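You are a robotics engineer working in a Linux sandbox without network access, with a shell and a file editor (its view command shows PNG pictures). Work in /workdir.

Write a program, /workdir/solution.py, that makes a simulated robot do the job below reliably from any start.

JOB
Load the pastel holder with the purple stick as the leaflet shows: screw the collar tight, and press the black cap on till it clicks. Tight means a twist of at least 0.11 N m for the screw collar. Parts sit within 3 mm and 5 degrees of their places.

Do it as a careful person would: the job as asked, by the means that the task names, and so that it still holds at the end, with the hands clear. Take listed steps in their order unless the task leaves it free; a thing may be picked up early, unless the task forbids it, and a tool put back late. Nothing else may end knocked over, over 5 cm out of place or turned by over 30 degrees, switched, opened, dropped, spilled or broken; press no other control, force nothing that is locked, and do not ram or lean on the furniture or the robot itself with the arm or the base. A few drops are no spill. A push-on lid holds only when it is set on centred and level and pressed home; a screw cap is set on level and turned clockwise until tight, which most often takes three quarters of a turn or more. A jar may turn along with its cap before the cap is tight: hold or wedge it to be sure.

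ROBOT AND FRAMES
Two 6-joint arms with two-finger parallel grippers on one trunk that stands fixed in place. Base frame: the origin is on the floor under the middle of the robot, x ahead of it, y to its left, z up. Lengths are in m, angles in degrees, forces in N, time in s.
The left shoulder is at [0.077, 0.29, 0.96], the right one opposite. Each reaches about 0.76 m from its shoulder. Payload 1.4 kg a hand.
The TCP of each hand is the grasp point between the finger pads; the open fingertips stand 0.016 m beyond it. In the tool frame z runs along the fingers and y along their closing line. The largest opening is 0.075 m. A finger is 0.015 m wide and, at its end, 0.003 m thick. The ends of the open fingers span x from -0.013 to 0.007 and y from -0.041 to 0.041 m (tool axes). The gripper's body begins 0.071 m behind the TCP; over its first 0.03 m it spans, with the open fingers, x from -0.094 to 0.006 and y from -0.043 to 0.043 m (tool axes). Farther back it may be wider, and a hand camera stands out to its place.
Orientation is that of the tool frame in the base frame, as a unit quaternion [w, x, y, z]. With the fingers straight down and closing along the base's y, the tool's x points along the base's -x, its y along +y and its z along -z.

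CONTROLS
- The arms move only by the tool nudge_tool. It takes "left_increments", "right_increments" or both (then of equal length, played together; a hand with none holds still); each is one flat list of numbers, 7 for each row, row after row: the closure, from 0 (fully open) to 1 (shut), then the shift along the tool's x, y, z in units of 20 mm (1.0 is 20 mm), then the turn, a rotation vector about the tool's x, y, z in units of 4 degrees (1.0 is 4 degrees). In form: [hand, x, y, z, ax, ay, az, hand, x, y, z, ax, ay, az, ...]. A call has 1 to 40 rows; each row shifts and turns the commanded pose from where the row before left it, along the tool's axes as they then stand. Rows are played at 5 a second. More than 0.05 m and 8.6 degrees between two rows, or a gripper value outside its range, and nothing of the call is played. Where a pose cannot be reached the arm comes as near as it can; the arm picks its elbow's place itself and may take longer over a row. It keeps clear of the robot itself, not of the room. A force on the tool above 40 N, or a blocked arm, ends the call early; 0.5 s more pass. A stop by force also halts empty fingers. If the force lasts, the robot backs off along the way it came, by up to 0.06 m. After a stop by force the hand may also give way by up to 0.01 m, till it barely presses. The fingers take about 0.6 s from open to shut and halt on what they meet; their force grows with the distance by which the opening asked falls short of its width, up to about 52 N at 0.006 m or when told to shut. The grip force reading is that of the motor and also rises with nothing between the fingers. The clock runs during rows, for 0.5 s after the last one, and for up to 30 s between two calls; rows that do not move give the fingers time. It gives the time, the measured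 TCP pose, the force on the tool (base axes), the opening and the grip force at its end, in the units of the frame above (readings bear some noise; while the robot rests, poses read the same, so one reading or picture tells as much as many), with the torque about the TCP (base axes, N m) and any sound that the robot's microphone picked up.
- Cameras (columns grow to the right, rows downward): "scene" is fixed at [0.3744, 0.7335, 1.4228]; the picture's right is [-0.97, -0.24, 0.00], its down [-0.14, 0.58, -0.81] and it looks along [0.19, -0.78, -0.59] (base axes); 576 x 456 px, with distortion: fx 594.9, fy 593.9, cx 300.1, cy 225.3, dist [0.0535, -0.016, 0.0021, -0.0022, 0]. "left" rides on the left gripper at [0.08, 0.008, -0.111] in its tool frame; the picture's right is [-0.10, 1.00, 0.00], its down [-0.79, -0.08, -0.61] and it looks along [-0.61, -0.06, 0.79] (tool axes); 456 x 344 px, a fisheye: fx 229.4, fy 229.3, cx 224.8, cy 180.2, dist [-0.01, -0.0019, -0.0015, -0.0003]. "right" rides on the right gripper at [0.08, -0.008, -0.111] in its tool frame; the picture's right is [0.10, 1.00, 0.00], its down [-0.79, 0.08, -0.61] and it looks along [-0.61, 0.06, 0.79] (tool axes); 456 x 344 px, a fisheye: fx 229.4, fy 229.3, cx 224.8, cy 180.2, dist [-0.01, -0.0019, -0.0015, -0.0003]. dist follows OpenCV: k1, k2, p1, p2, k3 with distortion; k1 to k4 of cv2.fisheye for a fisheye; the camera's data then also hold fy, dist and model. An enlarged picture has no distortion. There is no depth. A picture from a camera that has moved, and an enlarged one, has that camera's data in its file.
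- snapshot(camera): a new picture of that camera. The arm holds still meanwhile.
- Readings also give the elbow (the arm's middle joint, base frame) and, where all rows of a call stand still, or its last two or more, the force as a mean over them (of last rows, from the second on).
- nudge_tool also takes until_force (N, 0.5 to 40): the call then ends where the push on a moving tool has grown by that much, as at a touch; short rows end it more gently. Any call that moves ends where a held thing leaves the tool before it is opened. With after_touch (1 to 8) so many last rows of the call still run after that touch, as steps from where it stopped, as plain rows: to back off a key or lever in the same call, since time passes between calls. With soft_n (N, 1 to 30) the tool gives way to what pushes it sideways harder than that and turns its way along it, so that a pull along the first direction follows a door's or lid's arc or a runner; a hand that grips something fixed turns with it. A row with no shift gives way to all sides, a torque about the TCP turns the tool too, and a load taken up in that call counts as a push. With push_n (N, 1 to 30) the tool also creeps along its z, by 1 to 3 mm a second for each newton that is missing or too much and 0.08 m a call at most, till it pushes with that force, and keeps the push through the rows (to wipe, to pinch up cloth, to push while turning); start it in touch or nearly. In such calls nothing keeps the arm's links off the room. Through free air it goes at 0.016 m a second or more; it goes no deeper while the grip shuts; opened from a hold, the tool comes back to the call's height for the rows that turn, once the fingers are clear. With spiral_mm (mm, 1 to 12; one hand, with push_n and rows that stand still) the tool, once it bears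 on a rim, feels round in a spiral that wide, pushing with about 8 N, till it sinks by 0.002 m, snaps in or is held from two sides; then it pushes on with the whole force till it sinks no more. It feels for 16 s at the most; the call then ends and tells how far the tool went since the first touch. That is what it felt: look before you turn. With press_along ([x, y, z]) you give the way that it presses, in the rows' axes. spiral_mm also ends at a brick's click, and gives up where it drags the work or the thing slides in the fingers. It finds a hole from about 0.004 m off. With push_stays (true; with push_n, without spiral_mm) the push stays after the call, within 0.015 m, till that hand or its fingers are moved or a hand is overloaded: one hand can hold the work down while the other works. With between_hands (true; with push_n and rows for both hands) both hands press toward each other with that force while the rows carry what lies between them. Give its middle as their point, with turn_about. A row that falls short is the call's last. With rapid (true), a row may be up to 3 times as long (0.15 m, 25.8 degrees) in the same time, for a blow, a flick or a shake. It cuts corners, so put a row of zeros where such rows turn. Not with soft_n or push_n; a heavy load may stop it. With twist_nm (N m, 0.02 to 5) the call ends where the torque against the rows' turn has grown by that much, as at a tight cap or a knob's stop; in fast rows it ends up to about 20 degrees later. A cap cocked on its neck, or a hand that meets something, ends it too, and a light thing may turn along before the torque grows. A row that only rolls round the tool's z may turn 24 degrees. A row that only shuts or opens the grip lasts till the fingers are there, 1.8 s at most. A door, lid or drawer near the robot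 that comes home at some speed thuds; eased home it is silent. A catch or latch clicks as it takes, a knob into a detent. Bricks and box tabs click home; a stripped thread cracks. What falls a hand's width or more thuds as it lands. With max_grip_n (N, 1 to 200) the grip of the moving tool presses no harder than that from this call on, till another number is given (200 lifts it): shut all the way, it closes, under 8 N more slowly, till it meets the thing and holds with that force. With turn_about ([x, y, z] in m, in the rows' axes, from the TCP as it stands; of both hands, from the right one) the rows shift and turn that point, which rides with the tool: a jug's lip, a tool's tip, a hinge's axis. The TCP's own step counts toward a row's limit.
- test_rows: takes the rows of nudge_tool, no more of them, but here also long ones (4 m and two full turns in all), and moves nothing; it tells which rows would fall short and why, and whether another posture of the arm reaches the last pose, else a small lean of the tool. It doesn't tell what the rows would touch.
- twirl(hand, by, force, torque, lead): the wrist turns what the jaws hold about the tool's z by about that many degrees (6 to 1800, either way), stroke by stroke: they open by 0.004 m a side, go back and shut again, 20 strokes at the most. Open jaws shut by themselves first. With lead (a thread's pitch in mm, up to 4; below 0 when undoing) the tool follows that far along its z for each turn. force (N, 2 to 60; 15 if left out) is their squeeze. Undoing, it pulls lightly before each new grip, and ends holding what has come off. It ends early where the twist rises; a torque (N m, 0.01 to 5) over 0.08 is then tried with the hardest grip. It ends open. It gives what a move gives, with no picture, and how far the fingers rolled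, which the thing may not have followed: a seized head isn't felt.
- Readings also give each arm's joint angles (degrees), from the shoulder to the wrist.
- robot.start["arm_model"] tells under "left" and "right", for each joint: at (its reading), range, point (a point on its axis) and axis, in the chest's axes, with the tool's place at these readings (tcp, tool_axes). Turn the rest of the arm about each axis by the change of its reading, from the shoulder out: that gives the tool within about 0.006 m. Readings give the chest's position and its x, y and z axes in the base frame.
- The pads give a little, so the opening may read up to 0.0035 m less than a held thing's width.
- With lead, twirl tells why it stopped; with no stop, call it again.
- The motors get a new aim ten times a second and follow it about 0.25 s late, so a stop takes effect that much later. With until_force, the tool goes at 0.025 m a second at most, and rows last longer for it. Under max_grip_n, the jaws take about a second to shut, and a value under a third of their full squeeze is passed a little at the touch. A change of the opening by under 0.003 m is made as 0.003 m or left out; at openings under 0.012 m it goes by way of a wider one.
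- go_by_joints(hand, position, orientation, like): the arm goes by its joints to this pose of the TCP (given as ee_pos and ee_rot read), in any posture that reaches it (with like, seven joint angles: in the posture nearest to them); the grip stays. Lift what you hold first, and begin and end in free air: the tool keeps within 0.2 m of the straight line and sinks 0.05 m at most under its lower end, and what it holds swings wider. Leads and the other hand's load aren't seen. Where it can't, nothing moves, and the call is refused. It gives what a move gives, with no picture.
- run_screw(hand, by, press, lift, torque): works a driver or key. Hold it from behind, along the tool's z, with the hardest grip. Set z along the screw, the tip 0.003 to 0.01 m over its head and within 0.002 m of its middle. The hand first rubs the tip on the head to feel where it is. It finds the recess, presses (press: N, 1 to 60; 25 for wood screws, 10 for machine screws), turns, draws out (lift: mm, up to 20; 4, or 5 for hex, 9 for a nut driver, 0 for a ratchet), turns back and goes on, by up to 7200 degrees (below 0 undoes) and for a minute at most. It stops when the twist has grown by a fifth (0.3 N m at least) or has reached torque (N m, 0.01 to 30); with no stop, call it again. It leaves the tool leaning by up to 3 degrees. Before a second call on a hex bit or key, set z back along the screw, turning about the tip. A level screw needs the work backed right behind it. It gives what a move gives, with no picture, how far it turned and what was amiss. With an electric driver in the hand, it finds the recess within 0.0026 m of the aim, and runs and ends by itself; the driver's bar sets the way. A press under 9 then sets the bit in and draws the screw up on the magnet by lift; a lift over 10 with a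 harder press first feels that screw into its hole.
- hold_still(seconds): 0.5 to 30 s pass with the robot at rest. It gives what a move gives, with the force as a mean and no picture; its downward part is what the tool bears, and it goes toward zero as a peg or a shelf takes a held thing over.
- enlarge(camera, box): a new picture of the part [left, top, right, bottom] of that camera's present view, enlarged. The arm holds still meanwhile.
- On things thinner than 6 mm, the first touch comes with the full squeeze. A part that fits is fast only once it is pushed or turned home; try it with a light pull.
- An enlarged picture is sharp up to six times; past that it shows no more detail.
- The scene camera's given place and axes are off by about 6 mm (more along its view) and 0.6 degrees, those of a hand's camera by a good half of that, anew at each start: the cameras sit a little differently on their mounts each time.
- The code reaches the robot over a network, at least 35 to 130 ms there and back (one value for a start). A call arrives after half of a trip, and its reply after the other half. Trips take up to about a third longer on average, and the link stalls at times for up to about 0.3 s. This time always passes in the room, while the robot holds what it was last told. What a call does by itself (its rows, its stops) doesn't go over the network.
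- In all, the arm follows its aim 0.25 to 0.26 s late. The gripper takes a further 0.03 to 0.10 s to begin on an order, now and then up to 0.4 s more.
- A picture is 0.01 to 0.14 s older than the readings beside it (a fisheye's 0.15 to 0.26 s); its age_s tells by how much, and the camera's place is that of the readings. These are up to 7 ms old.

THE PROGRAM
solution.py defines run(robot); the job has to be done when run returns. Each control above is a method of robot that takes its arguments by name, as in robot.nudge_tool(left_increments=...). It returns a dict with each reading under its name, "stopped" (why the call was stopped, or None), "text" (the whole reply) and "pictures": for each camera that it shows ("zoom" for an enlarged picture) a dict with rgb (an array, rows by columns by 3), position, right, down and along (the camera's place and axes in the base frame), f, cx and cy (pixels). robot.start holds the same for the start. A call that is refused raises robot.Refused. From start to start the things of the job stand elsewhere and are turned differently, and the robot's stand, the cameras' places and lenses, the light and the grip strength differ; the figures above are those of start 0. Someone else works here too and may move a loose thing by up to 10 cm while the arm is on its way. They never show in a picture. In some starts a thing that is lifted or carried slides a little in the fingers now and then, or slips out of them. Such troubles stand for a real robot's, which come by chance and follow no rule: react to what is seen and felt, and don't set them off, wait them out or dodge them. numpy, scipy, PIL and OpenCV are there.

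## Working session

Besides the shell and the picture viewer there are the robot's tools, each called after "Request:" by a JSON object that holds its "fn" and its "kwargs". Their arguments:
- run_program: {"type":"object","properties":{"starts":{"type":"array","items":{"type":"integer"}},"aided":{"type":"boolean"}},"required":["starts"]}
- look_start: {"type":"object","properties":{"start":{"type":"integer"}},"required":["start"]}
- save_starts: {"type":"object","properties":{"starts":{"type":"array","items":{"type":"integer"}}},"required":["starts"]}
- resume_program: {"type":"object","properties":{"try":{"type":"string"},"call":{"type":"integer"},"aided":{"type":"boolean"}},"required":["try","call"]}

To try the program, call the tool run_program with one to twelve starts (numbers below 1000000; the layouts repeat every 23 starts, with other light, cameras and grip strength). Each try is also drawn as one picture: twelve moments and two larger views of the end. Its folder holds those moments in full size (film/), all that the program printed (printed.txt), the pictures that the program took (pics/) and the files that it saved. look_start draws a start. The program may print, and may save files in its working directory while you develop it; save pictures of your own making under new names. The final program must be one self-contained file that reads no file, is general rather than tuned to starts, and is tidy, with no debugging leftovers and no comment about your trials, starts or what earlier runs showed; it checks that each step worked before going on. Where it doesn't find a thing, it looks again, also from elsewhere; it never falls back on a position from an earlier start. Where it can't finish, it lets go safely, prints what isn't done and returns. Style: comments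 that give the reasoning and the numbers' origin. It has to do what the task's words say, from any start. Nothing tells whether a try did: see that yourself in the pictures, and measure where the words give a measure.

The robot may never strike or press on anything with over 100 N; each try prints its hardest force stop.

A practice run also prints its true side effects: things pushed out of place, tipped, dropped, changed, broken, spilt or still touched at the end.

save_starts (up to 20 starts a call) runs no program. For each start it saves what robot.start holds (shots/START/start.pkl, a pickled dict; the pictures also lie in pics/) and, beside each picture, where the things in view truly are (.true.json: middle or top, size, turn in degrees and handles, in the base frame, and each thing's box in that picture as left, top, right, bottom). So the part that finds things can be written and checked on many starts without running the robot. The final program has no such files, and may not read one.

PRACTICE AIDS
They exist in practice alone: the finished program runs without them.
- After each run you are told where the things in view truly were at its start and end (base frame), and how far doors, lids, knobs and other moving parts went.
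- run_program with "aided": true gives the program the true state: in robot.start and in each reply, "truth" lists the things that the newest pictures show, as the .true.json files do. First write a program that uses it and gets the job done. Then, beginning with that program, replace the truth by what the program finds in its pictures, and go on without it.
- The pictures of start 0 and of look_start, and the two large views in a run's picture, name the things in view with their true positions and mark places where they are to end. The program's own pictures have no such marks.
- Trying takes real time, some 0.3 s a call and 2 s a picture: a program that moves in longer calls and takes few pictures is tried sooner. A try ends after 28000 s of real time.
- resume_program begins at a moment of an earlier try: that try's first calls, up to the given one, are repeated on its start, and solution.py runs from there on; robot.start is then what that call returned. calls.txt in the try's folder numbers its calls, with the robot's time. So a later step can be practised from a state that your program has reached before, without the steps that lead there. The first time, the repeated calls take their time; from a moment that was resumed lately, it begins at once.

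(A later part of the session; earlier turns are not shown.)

```bash
cd /workdir && wc -l src/* && cat src/d_arm.py
```

```text
    16 src/0_head.py
   118 src/a_geom.py
   179 src/b_shapes.py
   392 src/c_vision.py
   198 src/c_vision2.py
   467 src/d_arm.py
   147 src/e_plan.py
   317 src/f_room.py
   424 src/g_job.py
  2258 total
# ---------------------------------------------------------------- cameras and arms

class Errors:
    """A linear Kalman filter for the errors of a camera's place and of the arm that carries it."""

    def __init__(self, mean, sd):
        self.x, self.cov = np.array(mean, float), np.diag(np.square(sd))
        self.first_cov = self.cov

    def doubt(self):
        """Takes back most of the trust in the first six errors: the joints' offsets, or a fixed camera's place."""
        self.cov = self.cov + 0.25 * self.first_cov * (np.arange(len(self.x)) < 6)

    def learn(self, B, noise, found, info):
        """found: the twist from the predicted to the fitted camera; info: what the edges gave."""
        S = B @ self.cov @ B.T + noise
        gain = self.cov @ B.T @ np.linalg.inv(S)
        self.x = self.x + gain @ found
        self.cov = self.cov - gain @ (S - np.linalg.inv(np.linalg.inv(S) + info)) @ gain.T


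JOINTS = [0, 1, 3, 4, 5, 6]  # of the seven listed angles, the third never moves
SHOULDER, ELBOW, PITCH, SWIVEL = 1, 2, 3, 4
STIFFNESS = np.array([80, 80, 80, 10, 10, 10])  # N m per radian: the torque read against a joint's lag
MID_POSTURE = np.array([30, 35, 75, 45, 90, 0]) * DEG
OPEN = 0.075


class Arm:
    """Kinematics, calibration and motion of one arm. Poses are true ones unless called 'read'."""

    def __init__(self, rig, hand):
        self.rig, self.hand = rig, hand
        start = rig.reply
        model = start['arm_model'][hand]
        chest = pose(Rotation.from_matrix(np.array(start['chest axes']).T).as_matrix(), start['chest position'])
        self.zero = np.radians(model['at'])[JOINTS]
        self.axes = unit(np.array(model['axis'])[JOINTS]) @ chest[:3, :3].T
        self.points = apply(chest, np.array(model['point'])[JOINTS])
        self.limits = np.radians(model['range'])[JOINTS]
        self.home = chest @ pose(Rotation.from_matrix(np.array(model['tool_axes']).T).as_matrix(), model['tcp'])
        self.base = self.points[0]
        self.side = np.sign(self.base[1])
        # Columns: per joint an offset, a gain, a bow, a sag under load and a backlash; then the
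        # base's place and lean, the two long links' lengths and the camera's mount.
        self.errors = Errors(
            np.r_[np.zeros(18), np.array([0, 0, 0.15, 1, 0.5, 0]) * DEG,
                  np.array([0.2, 0.1, 0.03, 0.03, 0.09, 0.07]) * DEG, np.zeros(13)],
            np.r_[[2 * DEG] * 6, [0.015] * 6, [0.01] * 6, np.array([0.01, 0.2, 0.3, 0.7, 0.7, 0.3]) * DEG,
                  [0.03 * DEG] * 6, [15 * MM] * 3, [1 * DEG] * 2, [2 * MM] * 2,
                  2.5 * MM, 2.5 * MM, 5.5 * MM, [0.3 * DEG] * 3])
        self.command = self.read_pose()
        self.closure = float(np.clip(1 - self.opening / OPEN, 0, 1))
        self.sense = np.zeros(6)  # the way each joint last moved
        self.drag = np.array([0.3, 1.3, 0.9, 0.8, 0.65, 0.55]) * DEG  # the lag of a moving joint
        self.overshoot = np.zeros(6)  # how far the last fine strokes ended from their aim
        self.mounted = False  # whether the camera's place on the hand has been measured

    def reading(self, name):
        return self.rig.reply[f'{self.hand}_{name}']

    @property
    def opening(self):
        return self.reading('opening')

    def read_pose(self):
        w, x, y, z = self.reading('ee_rot')
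        return pose(Rotation.from_quat([x, y, z, w]).as_matrix(), self.reading('ee_pos'))

    def read_joints(self):
        """The angles, refined by the tool's position, which is read five times as finely."""
        q = np.radians(self.reading('joint angles'))[JOINTS]
        T, J, _ = self.forward(q)
        miss = twist_between(T, self.read_pose())
        W = np.r_[[1 / (0.1 * MM)] * 3, [1 / (0.05 * DEG)] * 3]
        A = J * W[:, None]
        return q + np.linalg.solve(A.T @ A + np.eye(6) / (0.05 * DEG) ** 2, A.T @ (W * miss))

    def forward(self, q):
        """The read pose at these angles, its Jacobian and a point on each joint's axis."""
        R, p = np.eye(3), np.zeros(3)
        axes, points = np.empty((6, 3)), np.empty((6, 3))
        for j in range(6):
            axes[j], points[j] = R @ self.axes[j], R @ self.points[j] + p
            R = R @ rot(self.axes[j] * (q[j] - self.zero[j]))
            p = points[j] - R @ self.points[j]
        T = pose(R, p) @ self.home
        return T, np.vstack([np.cross(axes, T[:3, 3] - points).T, axes.T]), points

    def rates(self, q, point):
        """How a point of the tool frame moves per radian of each joint."""
        T, J, _ = self.forward(q)
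        return J[:3] + np.cross(J[3:].T, T[:3, :3] @ point).T

    def error_rates(self, q, sense):
        """The tool's twist per unit of each of the arm's errors."""
        T, J, points = self.forward(q)
        # Weights (N) of upper arm, forearm, wrist and hand, at their middles: only their ratios matter.
        loads = [(15, (points[1] + points[2]) / 2, 1), (10, (points[2] + points[3]) / 2, 2),
                 (5, points[4], 3), (8, T[:3, 3] - 0.11 * T[:3, 2], 5)]
        moment = np.array([sum(w * np.cross(UP, at - points[j]) @ J[3:, j] for w, at, last in loads if last >= j)
                           for j in range(6)])
        off = q - MID_POSTURE
        lean = [np.r_[np.cross(e, T[:3, 3] - self.base), e] for e in np.eye(3)[:2]]
        links = [np.r_[unit(points[j + 1] - points[j]), 0, 0, 0] for j in (1, 2)]
        return np.hstack([J, J * off, J * off ** 2, J * moment, -J * sense, np.eye(6)[:, :3],
                          np.array(lean + links).T])

    def error(self, q, sense):
        return self.error_rates(q, sense) @ self.errors.x[:-6]

    def tool(self):
        """Where the tool truly is."""
        return twisted(self.read_pose(), self.error(self.read_joints(), self.sense))

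    def solve(self, read, seed):
        """Joint angles for a read pose, or None."""
        q = np.array(seed, float)
        weight = np.array([1, 1, 1, 0.2, 0.2, 0.2])
        for _ in range(25):
            T, J, _ = self.forward(q)
            miss = twist_between(T, read) * weight
            if norm(miss) < 0.02 * MM:
                return q
            J = J * weight[:, None]
            step = J.T @ np.linalg.solve(J @ J.T + 1e-5 * np.eye(6), miss)
            q = np.clip(q + step * min(1, 0.5 / np.abs(step).max()), *self.limits.T)
        return None

    def postures(self, reads):
        """Joint angles for many read poses (n x 4 x 4) at once, in closed form; NaN where too far.

        The first joint turns a plane that holds the wrist's middle; three joints bend in that plane.
        """
        up = self.axes[0] * np.sign(self.axes[0][2])
        out = unit(flat(self.points[5] - self.base))
        frame = np.array([out, np.cross(up, out), up])
        wrist_home = self.points[4] + self.axes[4] * ((self.points[5] - self.points[4]) @ self.axes[4])
        reads = np.concatenate([reads, [self.home]])
        wrist = (reads[:, :3, :3] @ apply(inverse(self.home), wrist_home) + reads[:, :3, 3] - self.base) @ frame.T
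        yaw = np.arctan2(wrist[:, 1], wrist[:, 0])
        R = Rotation.from_rotvec(-yaw[:, None] * UP).as_matrix() @ frame @ reads[:, :3, :3]
        pitch, swivel = np.arctan2(R[:, 2, 2], R[:, 0, 2]), np.arcsin(np.clip(R[:, 1, 2], -1, 1))
        hinge = np.cos(pitch)[:, None] * R[:, 2] - np.sin(pitch)[:, None] * R[:, 0]
        roll = -np.arctan2(hinge[:, 1], hinge[:, 0])
        shoulder, elbow, knuckle = ((self.points[1:4] - self.base) @ frame.T) @ [1, 0, 1j]  # in the plane
        wrist = np.hypot(wrist[:, 0], wrist[:, 1]) + 1j * wrist[:, 2]
        span = wrist - np.exp(1j * (pitch - pitch[-1])) * (wrist[-1] - knuckle) - shoulder
        upper, fore, far = abs(elbow - shoulder), abs(knuckle - elbow), np.abs(span)
        with np.errstate(invalid='ignore'):
            lift = np.angle(span) + np.arccos((far ** 2 + upper ** 2 - fore ** 2) / (2 * far * upper))
            drop = np.angle(span) - np.arccos((far ** 2 + fore ** 2 - upper ** 2) / (2 * far * fore))
        q = np.stack([yaw, lift, drop - lift, pitch - drop, swivel, roll], 1)
        z = self.home[:3, 2]
        ways = np.array([up, -frame[1], -frame[1], -frame[1], np.cross(z, frame[1]), z])
        q = self.zero + (q[:-1] - q[-1]) * np.sign((ways * self.axes).sum(1))
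        middle = self.limits.mean(1)
        return middle + (q - middle + np.pi) % (2 * np.pi) - np.pi

    def strain(self, poses):
        """0 for an easy posture, 1 at 5 degrees from a joint's stop or at a nearly straight elbow."""
        offsets, place, lean = self.errors.x[:6], self.errors.x[30:33], [*self.errors.x[33:35], 0]
        q = self.postures(inverse(turned(pose(np.eye(3), place), rot(lean), self.base)) @ poses) - offsets
        room = np.minimum(q - self.limits[:, 0], self.limits[:, 1] - q) / DEG
        room[:, 2] = np.minimum(room[:, 2], (q[:, 2] / DEG - 25) / 1.5)
        room[:, 4] -= 10  # the wrist locks where this joint nears its stops
        return np.nan_to_num((np.maximum(25 - room.min(1), 0) / 20) ** 2, nan=np.inf)

    def joints_for(self, T, seed=None, sense=None):
        """Joint angles that truly put the tool at T, or None."""
        sense = self.sense if sense is None else sense
        if seed is None:
            seed = self.postures(T[None])[0]
            if np.isnan(seed).any():
                return None
        for _ in range(2):
            if seed is None:
                return None
            seed = self.solve(twisted(T, -self.error(seed, sense)), seed)
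        return seed

    def place_camera(self, view):
        """Corrects a picture of this hand's camera by what is known of the errors."""
        read, tool = self.read_pose(), self.tool()
        mount = self.errors.x[-6:]
        view.T = tool @ inverse(read) @ view.given @ pose(rot(mount[3:]), mount[:3])
        arm = self.error_rates(self.read_joints(), self.sense)
        arm[:3] += np.cross(arm[3:].T, view.eye - tool[:3, 3]).T
        view.rates = np.hstack([arm, block_diag(view.T[:3, :3], view.T[:3, :3])])

    def play(self, reads, **options):
        """Commands these read poses, one a row."""
        for first in range(0, len(reads), 40):
            rows = []
            for T in reads[first:first + 40]:
                step = inverse(self.command) @ T
                rows += [self.closure, *(step[:3, 3] / 0.02), *(rotvec(step[:3, :3]) / (4 * DEG))]
                self.command = T
            self.rig.call('nudge_tool', **{f'{self.hand}_increments': [float(v) for v in rows]}, **options)
            short = next((v for k, v in self.rig.reply.items() if 'out of reach' in k), None)
            stopped = self.rig.reply['stopped']
            if stopped or short:
                self.command = self.read_pose()  # after a stop, the robot does the same
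                if not stopped:
                    self.rebase()
                raise Trouble(f'the {self.hand} arm was stopped: {stopped or short}')

    def rebase(self):
        """Makes the robot's command the one kept here: rows are relative, and long arcs leave it millimetres off."""
        x, y, z, w = Rotation.from_matrix(self.command[:3, :3]).as_quat()
        self.rig.call('go_by_joints', hand=self.hand, position=self.command[:3, 3].tolist(),
                      orientation=[float(v) for v in (w, x, y, z)], like=list(self.reading('joint angles')))

    def play_joints(self, path):
        """Commands these joint angles, with rows between where a step would be too long."""
        reads, last = [], self.command
        for q in path:
            T = self.forward(np.clip(q, *self.limits.T))[0]
            reads += between(last, T, 0.045, 8 * DEG)
            last = T
        self.play(reads)

    def follow(self, path, push=None, ramp=(1, 1)):
        """Takes the joints along the path, each led by the lag that its friction causes.

        Without a push, the lead is taken back at the end, so that friction holds each joint in place.
        A push (a wrench in the tool frame) is made by stretching each joint's spring by its share:
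        a mere shift of the command would push sideways as much as ahead.
        """
        path = np.array([self.read_joints(), *path])
        ahead = np.minimum(np.arange(len(path) - 1) + 4, len(path) - 1)
        travel = path[ahead] - path[np.maximum(ahead - 4, 0)]
        ways = np.where(np.abs(travel) > 0.1 * DEG, np.sign(travel), 0)
        for way in ways:
            self.sense = np.where(way, way, self.sense)
        commands = list(path[1:] + ways * self.drag)
        if push is None:
            self.play_joints(commands + commands[-1:] + [path[-1]] * 2)
        else:
            for command, q, share in zip(commands, path[1:], np.linspace(*ramp, len(commands))):
                T, J, _ = self.forward(q)
                command += share * J.T @ np.r_[T[:3, :3] @ push[:3], T[:3, :3] @ push[3:]] / STIFFNESS
            self.play_joints(commands + commands[-1:])

    def press(self, push, start, end):
        """Changes the push from one share of it to another, from where the tool now is."""
        self.follow([self.read_joints()] * 4, push, (start, end))

    def relax(self):
        self.play_joints([self.read_joints()] * 3)

    def line(self, *targets, step=0.012, turn=4 * DEG):
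        """Joint angles along straight lines through the targets."""
        last, q, path = self.tool(), self.read_joints(), []
        sense = self.sense
        for target in targets:
            end = self.joints_for(target, q)
            if end is not None:
                sense = np.where(np.abs(end - q) > 0.1 * DEG, np.sign(end - q), sense)
            for T in between(last, target, step, turn):
                q = self.joints_for(T, q, sense)
                if q is None:
                    raise Trouble(f'the {self.hand} arm cannot reach {T[:3, 3].round(3)}')
                path.append(q)
            last = target
        return path

    def move(self, *targets, **pace):
        self.follow(self.line(*targets, **pace))

    def miss(self, tip, goal):
        """How far from the goal the shoulder alone would lower the tip (a point in the tool frame)."""
        at, arc = apply(self.tool(), tip), self.rates(self.read_joints(), tip)[:, SHOULDER]
        return norm(at + arc / arc[2] * (goal[2] - at[2]) - goal)

    def aim(self, tip, goal, within):
        """Brings the tip onto the arc on which the shoulder alone lowers it to the goal.

        Small steps of many joints end in stick-slip jumps of millimetres. A single joint that backs
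        off by a degree and comes again repeats to 0.2 degrees, and friction holds the others.
        """
        for attempt in range(8):
            if self.miss(tip, goal) < within * (1 + 0.1 * attempt):
                return
            q, at = self.read_joints(), apply(self.tool(), tip)
            rates = self.rates(q, tip)
            arc = rates[:, SHOULDER] / rates[2, SHOULDER]
            # The wrist's pitch moves the tip in and out, unless the hand is level; then the elbow does.
            reach = PITCH if norm(np.cross(arc, rates[:, PITCH])) > 0.12 else ELBOW
            used = [SHOULDER, reach, SWIVEL]
            step, way = np.zeros(6), np.zeros(6)
            step[used] = np.linalg.solve(rates[:, used], goal - at)
            for joint in used[1:]:
                if abs(step[joint]) * norm(np.cross(arc, rates[:, joint])) > 0.4 * within:
                    way[joint] = -np.sign(rates[2, joint]) if abs(rates[2, joint]) > 0.05 else 1.0
            gap = -step[SHOULDER] * rates[2, SHOULDER]
            step *= np.abs(way)
            if gap < 3 * MM:  # the stroke would end too near the goal's height
                step[SHOULDER] = (5 * MM - gap) / rates[2, SHOULDER]
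            lead = self.drag * np.where(way, way, np.sign(step))
            end = q + step + lead - np.abs(way) * self.overshoot
            back = np.where(way, q + way * (np.minimum(way * step, 0) - 0.8 * DEG) - lead, end)
            self.play_joints([back] * 3 + [(back + end) / 2] + [end] * 3)
            self.sense = np.where(lead, np.sign(lead), self.sense)
            self.overshoot += 0.3 * np.abs(way) * np.clip(self.read_joints() - q - step, -DEG, DEG)
            self.relax()

    def sink(self, tip, height):
        """Lowers the tip by the shoulder alone, with 5 N at most. Returns how far it stays too high."""
        q = self.read_joints()
        down = np.eye(6)[SHOULDER] / -self.rates(q, tip)[2, SHOULDER]  # angles per metre
        left = apply(self.tool(), tip)[2] - height
        asked, most = 0.0, left + 8 * MM
        while left > 1 * MM and asked < most:
            steps = np.linspace(asked, min(asked + max(left, 2 * MM), most), 2 + int(left / (2.5 * MM)))
            asked = steps[-1]
            self.sense[SHOULDER] = np.sign(down[SHOULDER])
            self.play_joints([q + np.sign(down) * self.drag + down * d for d in (*steps, asked)])
            left = apply(self.tool(), tip)[2] - height
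        self.relax()
        return left

    def rise(self, height):
        """Lifts the hand by the shoulder alone."""
        q = self.read_joints()
        up = np.eye(6)[SHOULDER] / self.rates(q, np.zeros(3))[2, SHOULDER]
        self.follow([q + up * h for h in np.linspace(0, height, 3 + int(height / 0.008))[1:]])

    def back_off(self, shift):
        """Moves away in a straight line; where the joints cannot follow it, the shoulder lifts the hand."""
        try:
            path = self.line(shifted(self.tool(), shift), step=0.008)
        except Trouble:
            self.rise(norm(shift))
        else:
            self.follow(path)

    def grip(self, opening, force=None, rows=3):
        self.closure = float(np.clip(1 - opening / OPEN, 0, 1))
        self.play([self.command] * rows, **({'max_grip_n': force} if force else {}))

    def solids(self, berth=0.0):
        """The hand, the forearm and the upper arm, where they are."""
        points = self.forward(self.read_joints())[2]
        links = [Thing(LINK, pose(swing(UP, points[j + 1] - points[j]), points[j])) for j in (SHOULDER, ELBOW)]
        return [Thing(s.shape, s.T, berth) for s in hand_solids(self.opening, self.tool()) + links]


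def between(A, B, step, turn):
    """Poses on the straight way from A (left out) to B."""
    twist = twist_between(A, B)
    count = max(1, int(np.ceil(max(norm(twist[:3]) / step, norm(twist[3:]) / turn))))
    return [twisted(A, twist * k / count) for k in range(1, count + 1)]


class Rig:
    """The robot's two arms and three cameras."""

    def __init__(self, robot):
        self.robot, self.reply = robot, robot.start
        self.arms = {hand: Arm(self, hand) for hand in ('left', 'right')}
        self.scene_errors = Errors(np.zeros(6), [10 * MM] * 3 + [0.6 * DEG] * 3)
        self.lenses = {name: View(picture) for name, picture in robot.start['pictures'].items()}
        self.mounts = {hand: inverse(arm.read_pose()) @ self.lenses[hand].given for hand, arm in self.arms.items()}
        self.balances = {camera: [] for camera in self.lenses}
        self.board = None
        self.sounds = []

    def call(self, name, **arguments):
        try:
            self.reply = getattr(self.robot, name)(**arguments)
        except self.robot.Refused as reason:
            raise Trouble(f'a move was refused: {reason}')
        if self.reply.get('heard'):
            self.sounds.append(str(self.reply['heard']))

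    def errors(self, camera):
        return self.arms[camera].errors if camera in self.arms else self.scene_errors

    def place(self, camera, view):
        if camera in self.arms:
            self.arms[camera].place_camera(view)
            view.noise = spread(0.25 * MM, 0.05 * DEG)
        else:
            view.T, view.rates = twisted(view.given, self.scene_errors.x), np.eye(6)
            view.noise = spread(0.02 * MM, 0.002 * DEG)
        view.camera = camera
        view.cov = view.rates @ self.errors(camera).cov @ view.rates.T + view.noise
        view.screens = [s for arm in self.arms.values() for s in arm.solids() if s.gap(view.eye) > 5 * MM]
        return view

    def lens(self, camera):
        """The camera as it stands now, without a new picture."""
        view = self.lenses[camera]
        if camera in self.arms:
            view.given = self.arms[camera].read_pose() @ self.mounts[camera]
        return self.place(camera, view)

    def balanced(self, view):
        if self.balances[view.camera]:
            view.tint(np.median(self.balances[view.camera], 0))
        return view

    def look(self, camera):
        """A whole picture. Each camera's first three pictures of the mat give its colour cast."""
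        view = self.place(camera, View(self.robot.snapshot(camera=camera)['pictures'][camera]))
        if len(self.balances[camera]) < 3 and (gains := white_balance(view)) is not None:
            self.balances[camera].append(gains)
        return self.balanced(view)

    def look_at(self, camera, point, width):
        """An enlarged picture, that wide (m) at the point, but at most six times enlarged."""
        lens = self.lens(camera)
        half = min(max(width / 2 * lens.focal[0] / norm(point - lens.eye), 38), 160)
        middle = np.clip(lens.project(point), half, lens.size - half)
        frame = [int(round(v)) for v in (*(middle - half), *(middle + half))]
        return self.balanced(self.place(camera, View(self.robot.enlarge(camera=camera, box=frame)['pictures']['zoom'])))

    def calibrate(self, view, things):
        """Learns the camera's errors from the board's outline in this picture.

        False if the picture belies what was known: under half of the outline is where it should
        be, or the camera is off by more than five standard deviations. Nothing is learnt then.
        """
        predicted = view.T.copy()
        doubt = np.sqrt(np.trace(view.cov[3:, 3:]) + np.trace(view.cov[:3, :3]) / 0.3 ** 2) * view.focal[0]
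        reaches = np.geomspace(np.clip(3 * doubt, 10, 45), 3, 4)
        info, count, shown = locate_camera(view, lambda eye: board_edges(self.board, eye), wood_step, reaches, things)
        found = twist_between(predicted, view.T)
        if count < max(0.5 * shown, 25) or found @ np.linalg.solve(view.cov, found) > 25:
            view.T = predicted
            return shown < 50
        self.errors(view.camera).learn(view.rates, view.noise, found, info)
        view.cov = np.linalg.inv(np.linalg.inv(view.cov) + info)
        return True

    def board_shift(self, things):
        """How the board has moved on the table, by the scene camera; None if its outline is not near its place."""
        view = self.look('scene')
        # The camera is moved as the board could have, the other way round.
        rates = np.array([[1, 0, 0, 0, 0, 0], [0, 1, 0, 0, 0, 0], [*np.cross(UP, view.eye - self.board[:3, 3]), *UP]]).T
        view.cov = rates @ np.diag([8 * MM, 8 * MM, 2 * DEG]) ** 2 @ rates.T + view.noise
        before = view.T.copy()
        _, count, shown = locate_camera(view, lambda eye: board_edges(self.board, eye), wood_step, (12, 6, 3), things)
        if shown < 50:
            return np.eye(4)
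        if count < 0.35 * shown:
            return None
        moved = before @ inverse(view.T) @ self.board
        return pose(rot(azimuth(moved[:3, 0]) * UP), flat(moved[:3, 3]) + BOARD_Z * UP) @ inverse(self.board)

    def calibrate_mount(self, hand):
        """Learns where the camera sits on its hand from the open fingers' outlines."""
        arm = self.arms[hand]
        tool = arm.tool()
        view = self.look_at(hand, tool[:3, 3] - 0.006 * tool[:3, 2], 0.125)
        rates, noise = view.rates.copy(), spread(0.2 * MM, 0.02 * DEG)
        rates[:, :-6] = 0
        view.cov = rates @ arm.errors.cov @ rates.T + noise
        predicted = view.T.copy()
        info, count, _ = locate_camera(view, lambda eye: finger_edges(tool, arm.opening), dark_step,
                                       (40, 20, 10, 5, 3), screened=False)
        arm.mounted = count >= 60
        if arm.mounted:
            arm.errors.learn(rates, noise, twist_between(predicted, view.T), info)
```

```bash
cd /workdir && cat src/e_plan.py
```

```text
# ---------------------------------------------------------------- planning

# How high on each part its wall may be held (m from its middle); the first height is the best.
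HOLD_HEIGHTS = {COLLET: (0.008, -0.006), STICK: (0.016, -0.016), COLLAR: (-0.002, -0.010), CAP: (0.002, 0.012, -0.012)}
PAD = 0.008       # the part's axis passes this far beyond the TCP, half way to the fingertips
SHALLOW = 0.012   # or this far, where the fingertips have no room beside it
SPARE = 0.018     # the fingers come with this much more opening than the part is wide
LEANS = np.radians(np.arange(-135, 136, 7.5))
SPINS = np.radians(np.arange(0, 360, 10))


def grasp_pose(height, lean, spin, depth=PAD):
    """The tool in the part's frame."""
    return pose(tool_axes(spin, lean), height * UP) @ pose(np.eye(3), -depth * UP)


def span(shape, grasp):
    """How wide the part is between the fingers."""
    return 2 * np.where(np.abs(grasp[..., 2, 1]) > 0.7, shape.half, shape.radius)


def grasp_table(shape):
    """A row of grasps is one way to hold the part; along it the hand goes round the part's axis.

    Also gives each row a cost for a less sure hold. The last rows pinch the part's ends, high
    enough to have the rim of an open end on the pad.
    """
    rows = [(grasp_pose(height, lean, 0, depth), 0.4 * (k > 0) + 0.4 * (depth > PAD))
            for k, height in enumerate(HOLD_HEIGHTS[shape]) for depth in (PAD, SHALLOW) for lean in LEANS]
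    rows += [(grasp_pose(0, 90 * DEG, 0, shape.radius + 0.001) @ pose(rot(roll * UP), np.zeros(3)), 0.5)
             for roll in (-90 * DEG, 90 * DEG)]
    return (np.array([[pose(rot(spin * UP), np.zeros(3)) @ grasp for spin in SPINS] for grasp, _ in rows]),
            np.array([cost for _, cost in rows]))


GRASPS, HOLD_COSTS = ({shape: grasp_table(shape)[k] for shape in HOLD_HEIGHTS} for k in (0, 1))


def way_out(T):
    """The way off a part: between back along the fingers and straight up."""
    return unit(1.5 * UP - T[..., :3, 2])


def pose_costs(arm, poses, opening, obstacles, ways, least=2 * MM):
    """The cost of each tool pose, by the arm's strain and the hand's clearance there and on its ways out."""
    costs = np.zeros(len(poses))
    stations = [poses.copy() for _ in range(3)]
    for station, distance in zip(stations, (0, 0.02, 0.04)):
        station[:, :3, 3] += distance * ways
        costs = np.maximum(costs, arm.strain(station))
    solids = hand_solids(opening)
    tips, rest = solids[:2], solids[2:]
    for station, share in zip(stations, (1, 0, 0)):
        for group, needed, ample in ((rest, 6 * MM, 16 * MM), (tips, least, least + 4 * MM)):
            costs[costs > 1] = np.inf
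            live = np.isfinite(costs)
            if live.any():
                gaps = clearance(station[live], group, obstacles)
                tightness = np.maximum(ample - gaps, 0) / (ample - needed)
                costs[live] += np.where(gaps < needed, np.inf, share * 0.3 * tightness)
    return costs


def grasp_costs(arm, part, obstacles, rows, upward=False):
    """The cost of each grasp on the part where it is; only the rows that are marked are tried."""
    grasps = GRASPS[part.shape]
    table, widths = np.full(grasps.shape[:2], np.inf), span(part.shape, grasps)
    for width in np.unique(widths[rows]):
        chosen = rows[:, None] & (widths == width)
        poses = part.T @ grasps[chosen]
        costs = pose_costs(arm, poses, width + SPARE, obstacles, UP if upward else way_out(poses))
        # A tilted closing line drags the part along its support. Across the arm it is placed best.
        across = np.cross(UP, unit(flat(part.at - arm.base)))
        table[chosen] = costs + (poses[:, 2, 1] / np.sin(35 * DEG)) ** 2 + 0.1 * (1 - poses[:, :3, 1] @ across)
    return table


def sight_costs(arm, shape):
    """The cost of each grasp on the upright part for what the two hands' cameras then see of its lower end.

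    The own camera must look at it from the side, best with the hand leaning by 40 degrees over
    the camera. The hand must come from its own side, so that the other can look on from the other.
    """
    grasps = GRASPS[shape]
    sight = -shape.half * UP - (grasps @ arm.rig.mounts[arm.hand][:, 3])[..., :3]
    across = arm.side * np.arctan2(sight[..., 1], sight[..., 0])
    off = (np.arctan2(-grasps[..., 2, 0], -grasps[..., 2, 2]) - 40 * DEG) / (52 * DEG)
    costs = 0.6 * off ** 2 + 0.3 * np.maximum(across + 30 * DEG, 0) ** 2
    return np.where((np.abs(off) < 1) & (across < 25 * DEG), costs, np.inf)


def route(arm, goal, solids, obstacles, unknown):
    """Joint angles on a clear way to the goal: both ends are raised by the shoulder as far as needed.

    unknown is the space in which things may stand unseen; the way keeps out of it where it can.
    """
    start, end = arm.read_joints(), arm.joints_for(goal)
    if end is None:
        raise Trouble(f'the {arm.hand} arm cannot reach {goal[:3, 3].round(3)}')
    back = np.eye(6)[1] * np.sign(arm.forward(start)[1][2, 1])
    pace = np.array([3.5, 3.5, 4, 6, 6, 7]) * DEG
    best = None
    for first, second in sorted(np.ndindex(5, 5), key=sum):
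        corners = [start, start + back * first * 7 * DEG, end + back * second * 7 * DEG, end]
        path = [q for a, b in zip(corners, corners[1:])
                for q in np.linspace(a, b, 1 + int(np.ceil(np.abs((b - a) / pace).max())))[1:]]
        fine = np.array([start, *path])
        fine = np.stack([fine[:-1], (fine[:-1] + fine[1:]) / 2], 1).reshape(-1, 6)
        poses = np.array([twisted(arm.forward(q)[0], arm.error(q, arm.sense)) for q in (*fine, end)])
        shortfall, count = 0.0, np.arange(len(poses))
        for group, margin in (([unknown], 0.005), (obstacles, 0.025)):
            # The arm strays by up to 2 cm under way; near its ends the way may be as tight as they are.
            gaps = clearance(poses, solids, group)
            wanted = np.minimum(margin, np.minimum(gaps[0] + 0.002 * count, gaps[-1] + 0.002 * count[::-1]))
            shortfall += max((wanted - gaps).max(), 0)
        if best is None or shortfall < best[0] - 0.002:
            best = shortfall, path, gaps.min() - min(gaps[0], gaps[-1], 0.008)
        if shortfall < 0.001:
            break
    if best[2] < -0.001:
        raise Trouble(f'the {arm.hand} arm finds no clear way to {goal[:3, 3].round(3)}')
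    return best[1] or [end]


def viewpoint(arm, point, obstacles, unknown, heading, distance, dip):
    """A tool pose whose camera sees the point from about this heading, distance and dip, well clear of all."""
    poses, costs = [], []
    for turn in np.radians(np.arange(-90, 91, 15)):
        for further in (0, 0.03, 0.06, 0.1):
            for steeper in max(35 * DEG - dip, 0) + np.radians([-20, -10, 0, 10, 20]):  # 15 degrees at least
                for above in np.radians([10, 25]):  # how far above the picture's middle, clear of the fingers
                    sight = np.cos(dip + steeper) * level(heading + turn) - np.sin(dip + steeper) * UP
                    R = tool_axes(heading + turn, 52 * DEG - (dip + steeper) + above)
                    poses.append(pose(R, point - (distance + further) * sight - R @ arm.rig.mounts[arm.hand][:3, 3]))
                    costs.append(abs(turn) + 8 * further + abs(steeper) + 0.3 * above)
    poses = np.array(poses)
    costs = np.array(costs) + np.where(arm.strain(poses) < 0.8, arm.strain(poses), np.inf)
    order = [i for i in np.argsort(costs) if np.isfinite(costs[i])]
    for i in order:
        eye = apply(poses[i], arm.rig.mounts[arm.hand][:3, 3])
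        if (clearance(poses[i:i + 1], hand_solids(OPEN), obstacles)[0] > 0.03
                and clearance(poses[i:i + 1], hand_solids(OPEN), [unknown])[0] > 0.015
                and not any(o.hides(point[None], eye)[0] for o in obstacles if o.gap(point) > 0.012)):
            return poses[i]
    return None
```

```bash
cd /workdir && cat src/g_job.py
```

```text
# ---------------------------------------------------------------- the job

# Where each part's close fit begins: its height on the part, the part whose top it meets there,
# and how nearly it is aimed at that: about half of what the gap and the chamfers allow.
FITS = {COLLET: (-0.014, BARREL, 0.7 * MM), STICK: (-0.0275, COLLET, 0.6 * MM),
        COLLAR: (0.0045, STICK, 0.45 * MM), CAP: (-0.018, COLLAR, 0.5 * MM)}
GRIP_FORCE = {COLLET: 20, STICK: 12, COLLAR: 25, CAP: 20}
PITCH_OF_THREAD = 1.5 * MM
WIDE = 0.060  # the opening with which the fingers come to the holder
TIGHT = 0.25  # N m as read: the 0.11 that is asked, up to 0.1 for the wrist's own friction, and a margin


class Job(Room):
    """The steps of the job."""

    def __init__(self, robot):
        super().__init__(robot)
        self.offered = set()  # the parts that were last taken to the holder
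        self.tries = 0

    # ------------------------------------------------------------ planning

    def plan(self, part, may_insert=True):
        """(cost, arm, grasp on the part, grasp where it goes, None or the part where it is laid down).

        A part goes straight into the holder if one grasp serves at both ends. Else it is first laid
        down on a free spot, turned so that the next grasp will.
        """
        shape, arms = part.shape, list(self.arms.values())
        obstacles, grasps = self.things(shape), GRASPS[shape]
        # To go in, a hold must keep the shut fingers off the holder till the part is 7 mm from its seat.
        seat = self.on_axis(shape, RESTS[shape] + 0.007)
        under = [self.on_axis(s, SEATS[s]) for s in (BARREL, *PARTS[:PARTS.index(shape)])]
        fitting = ((clearance(seat.T @ grasps[:, 0], hand_solids(2 * shape.radius), under) > 1.5 * MM)
                   & (np.abs(grasps[:, 0, 2, 1]) < 0.7))
        puts = np.array([1.5 * grasp_costs(arm, seat, self.around(shape), fitting, upward=True)
                         + sight_costs(arm, shape) for arm in arms])
        takes = np.array([grasp_costs(arm, part, obstacles, np.ones(len(grasps), bool)) for arm in arms])

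        def best(takes, goals):
            total = takes.min(2) + goals.min(2) + HOLD_COSTS[shape]
            a, k = np.unravel_index(total.argmin(), total.shape)
            return total[a, k], arms[a], grasps[k, takes[a, k].argmin()], grasps[k, goals[a, k].argmin()]

        plans = [(*best(takes, puts + (0 if may_insert else np.inf)), None)]
        if plans[0][0] > 1.6:
            useful = np.isfinite(takes.min(2)) | np.isfinite(puts.min(2))
            for rest in self.resting_places(shape, obstacles):
                lays = np.array([grasp_costs(arm, rest, obstacles, rows) for arm, rows in zip(arms, useful)])
                cost, *plan = best(takes, lays)
                rolls = 0.3 * (rest.axis[2] < 0.5)
                plans.append((cost + 1.0 + rolls + 2 * min(best(lays, puts)[0], 3), *plan, rest))
        return min(plans, key=lambda plan: plan[0])

    def resting_places(self, shape, obstacles):
        """The part upright and lying in each direction, on the free spot that is easiest for each arm."""
        spots = apply(self.rig.board, grid([-0.08, -0.06, -0.03, 0.0], np.arange(-0.18, 0.19, 0.02), 0).reshape(-1, 3))
        room = np.min([o.gap(spots + 0.01 * UP) for o in obstacles[1:]], 0)
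        for arm in self.arms.values():
            reach = np.linalg.norm((spots - arm.base)[:, :2], axis=1)
            spot = spots[np.argmin(np.abs(reach - 0.36) + 8 * np.maximum(0.06 - room, 0))]
            for axis in (UP, *(level(heading) for heading in np.radians(np.arange(0, 360, 45)))):
                yield resting(shape, spot, axis, BOARD_Z)

    # ------------------------------------------------------------ taking and laying down

    def take(self, arm, part, grasp):
        shape = part.shape
        T = part.T @ grasp
        self.park(self.other(arm))
        arm.closure = 1 - (span(shape, grasp) + SPARE) / OPEN
        self.travel(arm, shifted(T, 0.045 * way_out(T)))
        self.orient(arm.hand)
        for distance in (0.03, 0.008):  # a second look, for it may be moved while the hand is on its way
            found = self.confirm(arm, part)
            if found is None or norm(found.at - part.at) > 0.012 or angle(found.axis, part.axis) > 12 * DEG:
                del self.loose[shape]
                raise Trouble(f'the {shape.name} is no longer where it was')
            T = shifted(turned(T, swing(part.axis, found.axis), part.at), found.at - part.at)
            part = self.loose[shape] = found
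            arm.move(shifted(T, distance * way_out(T)), step=0.008)
        arm.aim(PAD * UP, apply(T, PAD * UP), 1.0 * MM)
        arm.sink(PAD * UP, apply(T, PAD * UP)[2])
        del self.loose[shape]
        arm.grip(0, GRIP_FORCE[shape], rows=6)
        held = part.moved(inverse(arm.tool()))
        # The pads have centred it and set it square to the closing line.
        square = np.array([1, 0, 1]) if abs(held.axis[1]) < 0.7 else np.array([0, 1, 0])
        self.held[arm] = standing(shape, held.at * [1, 0, 1], held.axis * square)
        self.check_hold(arm)
        arm.back_off(0.04 * UP)

    def check_hold(self, arm):
        if not self.holds(arm):
            raise Trouble(f'the {self.held[arm].shape.name} is not in the fingers')

    def let_go(self, arm):
        self.held.pop(arm, None)
        width = arm.opening
        if arm.closure == 1 and width > 5 * MM:
            arm.grip(width + 0.008, rows=2)
            arm.grip(width + SPARE, rows=1)
        arm.back_off(0.05 * way_out(arm.tool()))

    def holding_pose(self, arm, near, point, goal, axis):
        """The tool pose, turned like near, that has the held part along the axis and a point of it at the goal."""
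        T = turned(near, swing(self.held[arm].moved(near).axis, axis), near[:3, 3])
        return shifted(T, goal - apply(T, point))

    def lay(self, arm, rest, grasp):
        middle = self.held[arm].at
        T = self.holding_pose(arm, rest.T @ grasp, middle, rest.at, rest.axis)
        self.travel(arm, shifted(T, 0.04 * UP))
        self.orient(arm.hand)
        self.check_hold(arm)
        arm.move(shifted(T, 0.008 * UP), step=0.006)
        arm.sink(middle, rest.at[2] - 0.5 * MM)
        self.let_go(arm)
        self.offered.discard(rest.shape)
        self.laid[rest.shape] = rest.at

    def lay_aside(self, arm):
        """Lays the held part, if there is one, down in whichever way is easiest."""
        if not self.holds(arm):
            return
        held = self.held[arm]
        shape, obstacles = held.shape, self.things()
        # The row of grasps that is most like the present hold has the same axis and middle in the tool frame.
        in_hand = np.linalg.inv(GRASPS[shape][:, 0])
        row = np.argmin(np.linalg.norm(in_hand[:, :3, 2] - held.axis, axis=1)
                        + 10 * np.linalg.norm(in_hand[:, :3, 3] - held.at, axis=1))
        costs = [(grasp_costs(arm, rest, obstacles, np.arange(len(in_hand)) == row)[row], rest)
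                 for rest in self.resting_places(shape, obstacles)]
        spins, rest = min(costs, key=lambda option: option[0].min())
        self.lay(arm, rest, GRASPS[shape][row, spins.argmin()])

    def withdraw(self, arm):
        arm.relax()
        if self.holds(arm):
            arm.back_off(0.04 * UP)
        elif arm in self.held or arm.tool()[2, 3] < 0.93:
            self.let_go(arm)

    def recover(self):
        """After a mishap: lays down what is still held, from afar if it fails from here, and takes both hands away."""
        for arm in sorted(self.arms.values(), key=self.holds):
            for step in (self.withdraw, self.lay_aside, self.park, self.lay_aside, self.park):
                try:
                    step(arm)
                except MISHAPS as trouble:
                    print(trouble)

    # ------------------------------------------------------------ putting in

    def insert(self, arm, grasp):
        """Sets the held part in or on the holder and lets go."""
        shape = self.held[arm].shape
        near = self.on_axis(shape, SEATS[shape]).T @ grasp
        height, mate, play = FITS[shape]
        stack = self.stack()
        top = max(stack.values(), key=lambda part: part.end(1)[2])

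        def hover(gap):
            return self.holding_pose(arm, near, self.held[arm].end(-1), top.end(1) + gap * UP, UP)

        self.rig.sounds.clear()
        self.travel(arm, hover(0.028))
        self.orient(arm.hand)
        self.watch(arm, stack[mate].end(1))
        aims = misses = unseen = 0
        for _ in range(20):
            self.check_hold(arm)
            unseen = 0 if self.gauge(arm, stack) else unseen + 1
            if unseen > 1:
                raise Trouble(f'the {shape.name} is not seen as it should be in the fingers')
            held, tool = self.held[arm], arm.tool()
            if held.moved(tool).axis[2] < 0:
                raise Trouble(f'the {shape.name} is upside down')
            tip, mouth = held.at + height * held.axis, stack[mate].end(1)
            above = apply(tool, held.end(-1))[2] - top.end(1)[2]
            if above > 0.02 or angle(held.moved(tool).axis, UP) > (3 if above > 0 else 6) * DEG:
                arm.move(shifted(tool, max(0.008 - above, 0) * UP), hover(0.012), step=0.004)
            elif shape in (COLLAR, CAP) and above > 0:  # these first pass over the stick, with 4 mm of room or more
                arm.aim(held.end(-1), top.end(1), 1.2 * MM)
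                arm.sink(held.end(-1), top.end(1)[2] - 0.003)
                arm.move(self.holding_pose(arm, near, tip, mouth + 0.006 * UP, UP), step=0.003)
            elif aims < 2 and arm.miss(tip, mouth) > (1.2 + 0.4 * aims) * play:
                arm.aim(tip, mouth, play)
                aims += 1
            else:
                if misses > 1:  # the measurement itself may be off: feel round it
                    arm.aim(tip, mouth + 1.5 * play * level(2.2 * misses), 0.35 * MM)
                if arm.sink(tip, mouth[2] - 0.005) < 2 * MM:
                    break
                arm.rise(0.006)
                aims, misses = 0, misses + 1
        else:
            raise Trouble(f'the {shape.name} does not go on')
        # On down, till it is nearly seated or the fingers nearly touch the holder.
        T = self.holding_pose(arm, near, held.at, flat(mouth) + (stack[BARREL].at[2] + RESTS[shape]) * UP, UP)
        for gap in np.arange(1 * MM, arm.tool()[2, 3] - T[2, 3] - 1 * MM, 1 * MM):
            if clearance(shifted(T, gap * UP)[None], hand_solids(arm.opening), stack.values())[0] > 1.5 * MM:
                arm.move(shifted(T, gap * UP), step=0.003)
                break
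        self.let_go(arm)

    def sits(self, shape):
        """Looks whether the part sits in its place. One that sits wrongly is noted, to be taken off again."""
        for afresh in (False, True):
            part, height = self.seat_of(shape, afresh)
            if part is not None and height < RESTS[shape] + 2 * MM and part.axis[2] > 0:
                self.seated[shape] = RESTS[shape]
                return True
        self.seated.pop(shape, None)
        if part is not None:
            self.loose[shape] = part
        return False

    def shift(self, shape, may_insert):
        """Takes the part and puts it in the holder or on a better spot."""
        part = self.find(shape)
        cost, arm, grasp, goal_grasp, rest = self.plan(part, may_insert)
        if not np.isfinite(cost):
            del self.loose[shape]
            raise Trouble(f'no hand can take the {shape.name} where it is')
        self.take(arm, part, grasp)
        if rest is None:
            self.offered.add(shape)
            self.insert(arm, goal_grasp)
        else:
            self.lay(arm, rest, goal_grasp)
            self.find(shape)

    def fit(self, shape):
        """Takes the part from wherever it is into the holder."""
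        while not (shape in self.offered and shape not in self.loose and self.sits(shape)):
            self.count_try()
            self.track_board()
            self.shift(shape, True)

    def make_room(self):
        """Moves those parts to a free spot that the holder would hem in once it has grown."""
        for index, shape in enumerate(PARTS):
            if shape in self.loose and index > 0:
                now = self.loose, self.seated
                self.loose = {s: part for s, part in self.loose.items() if s in PARTS[index:]}
                self.seated = {s: SEATS[s] for s in (BARREL, *PARTS[:index])}
                later = self.plan(self.loose[shape])[0]
                self.loose, self.seated = now
                if not np.isfinite(later) and np.isfinite(self.plan(self.loose[shape], False)[0]):
                    self.shift(shape, False)

    # ------------------------------------------------------------ screwing and pressing

    def hold_on(self, shape, heading, lean):
        """The tool where it holds a part that is on the holder."""
        return self.stack()[shape].T @ grasp_pose(HOLD_HEIGHTS[shape][0], lean, heading)

    def approach(self, arm, T):
        """Brings the open hand near a pose at the holder, and checks there where it truly is."""
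        self.park(self.other(arm))
        arm.closure = 1 - WIDE / OPEN
        self.travel(arm, shifted(T, 0.045 * way_out(T)))
        self.orient(arm.hand)

    def sweep(self, leans, most):
        """The arm and lean that can turn the collar farthest, with the first and last heading."""
        headings = np.radians(np.arange(110, -111, -5))
        options = []
        for arm in self.arms.values():
            for lean in leans:
                poses = np.array([self.hold_on(COLLAR, heading, lean) for heading in headings])
                costs = pose_costs(arm, poses, WIDE, self.around(), way_out(poses))
                for first, last in zip(*np.triu_indices(len(headings), 3)):
                    turn = headings[first] - headings[last]
                    if turn <= most + DEG:
                        cost = 0.3 * costs[first:last + 1].max() - turn
                        options.append((cost, arm, lean, headings[first], headings[last]))
        cost, *best = min(options, key=lambda option: option[0])
        if not np.isfinite(cost):
            raise Trouble('no hand can turn the collar')
        return best

    def screw(self):
        """Runs the collar down, stroke by stroke. The barrel is loose in its socket: a push on the
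        collar keeps it from turning along.
        """
        arm, lean, first, last = self.sweep(np.radians([35, 45]), 115 * DEG)
        arc = [self.hold_on(COLLAR, heading, lean) for heading in np.arange(first, last - DEG, -5 * DEG)]
        self.approach(arm, arc[-1])
        self.approach(arm, arc[0])
        left = self.seated[COLLAR] - SEATS[COLLAR]
        strokes = int(np.ceil(1.08 * left / PITCH_OF_THREAD * 2 * np.pi / (first - last)))
        push = wrench(arc[0], PAD * UP, -9 * UP)
        for stroke in range(strokes):
            arm.move(*(arc[::-1] if stroke else arc[:1]), turn=7 * DEG)
            arm.grip(0, 200, rows=2)
            arm.press(push, 0.25, 1)
            arm.follow(arm.line(*arc[1:], turn=6 * DEG), push)
            arm.press(push, 0.75, 0)
            arm.grip(WIDE, rows=1)
            self.seated[COLLAR] -= left / strokes
        self.let_go(arm)

    def tighten(self, wedge):
        """Jams the barrel in its socket by tipping it, and turns in small steps. True once the collar resists.

        It is tipped sideways, where the joints' friction swallows least of the push. With 4 N to
        each N m, the side force and the moment just cancel at the soft wrist.
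        """
        arm, lean, first, last = self.sweep(np.radians([30, 35, 40]), 60 * DEG)
        T, ahead = self.hold_on(COLLAR, first, lean), level(first)
        self.approach(arm, T)
        arm.move(T, step=0.008)
        arm.grip(0, 200, rows=2)
        push = wrench(T, PAD * UP, 4 * ahead - 12 * UP + 4 * wedge * np.cross(UP, ahead), -wedge * ahead)
        arm.press(push, 0.15, 0.6)
        for _ in range(2):
            arm.press(push, 1, 1)
        twists = [0.0, 0.0]
        while min(twists[-2:]) < TIGHT and 5 * DEG * len(twists) < first - last + 12 * DEG:
            wedged = arm.tool()
            middle = apply(wedged, PAD * UP)
            axis = unit(middle - self.stack()[BARREL].end(-1))
            arm.follow(arm.line(turned(wedged, rot(-5 * DEG * axis), middle), turn=1.7 * DEG), push)
            twists.append(arm.reading('ft_torque')[2])
        arm.press(push, 0.75, 0)
        arm.grip(WIDE, rows=1)
        self.let_go(arm)
        return min(twists[-2:]) >= TIGHT

    def fasten(self):
        """Sets the collar on and screws it, till it is felt to be tight and seen to be down."""
        while True:
            self.count_try()
            if COLLAR not in self.seated:
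                self.fit(COLLAR)
            self.track_board()
            if self.seated[COLLAR] > SEATS[COLLAR] + 0.1 * MM:
                self.screw()
            tight = any(self.tighten(wedge) for wedge in (1.2, 1.5))
            height = self.seat_of(COLLAR, False)[1] or self.seat_of(COLLAR, True)[1]
            if height is None:
                del self.seated[COLLAR]
                raise Trouble('the collar is not seen on the barrel')
            if tight and height < SEATS[COLLAR] + 0.8 * MM:
                self.seated[COLLAR] = SEATS[COLLAR]
                return
            self.seated[COLLAR] = np.clip(height, SEATS[COLLAR] + 0.5 * MM, RESTS[COLLAR])

    def clicked(self):
        return any('snap' in sound or 'click' in sound for sound in self.rig.sounds)

    def press_cap(self):
        """Holds the cap by its wall and presses it down, harder and harder, till it clicks."""
        options = [(arm, self.hold_on(CAP, azimuth(self.stack()[CAP].at - arm.base), lean))
                   for lean in np.radians(np.arange(10, 55, 5)) for arm in self.arms.values()]
        # The more upright the hand, the less its soft wrist gives way.
        costs = [pose_costs(arm, T[None], WIDE, self.around(), way_out(T))[0] + 2 * angle(T[:3, 2], -UP)
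                 for arm, T in options]
        if not np.isfinite(min(costs)):
            raise Trouble('no hand can press the cap')
        arm, T = options[np.argmin(costs)]
        self.approach(arm, T)
        arm.move(T, step=0.006)
        arm.grip(0, 30, rows=5)
        # What would bend the wrist by over 6 degrees if pressed straight down goes along the fingers.
        most = 6 * DEG * STIFFNESS[PITCH] / abs(arm.rates(arm.read_joints(), PAD * UP)[2, PITCH])
        for force in range(6, 31, 3):  # push fits take 6 to 30 N
            down = min(force, most)
            push = wrench(T, PAD * UP, (force - down) * T[:3, 2] - down * UP)
            arm.press(push, 1, 1)
            if self.clicked():
                break
        arm.press(push, 0.75, 0)
        self.let_go(arm)

    def close(self):
        """Sets the cap on and presses it, till it has been heard to click."""
        while not (CAP in self.seated and self.clicked()):
            self.count_try()
            self.fit(CAP)
            self.track_board()
            self.press_cap()

    # ------------------------------------------------------------ the whole

    def count_try(self):
        self.tries += 1
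        if self.tries > 30:
            raise GiveUp('too much has gone wrong')

    def persist(self, step, *arguments):
        """Does the step, beginning anew after each mishap."""
        self.tries = 0
        while True:
            try:
                return step(*arguments)
            except MISHAPS as trouble:
                print(trouble)
                self.recover()
                self.count_try()


def run(robot):
    job = Job(robot)
    steps = [('finding the parts', job.find, COLLET),
             ('making room', job.make_room),
             ('putting the collet in', job.fit, COLLET),
             ('putting the purple stick in', job.fit, STICK),
             ('screwing the collar on tight', job.fasten),
             ('pressing the cap on', job.close)]
    try:
        job.locate_board()
    except MISHAPS as trouble:
        print(f'Nothing is done: {trouble}.')
        return
    try:
        while steps:
            job.persist(*steps[0][1:])
            steps.pop(0)
    except GiveUp as reason:
        print(f'Not done, as {reason}:', ', '.join(name for name, *_ in steps))
    job.recover()
```

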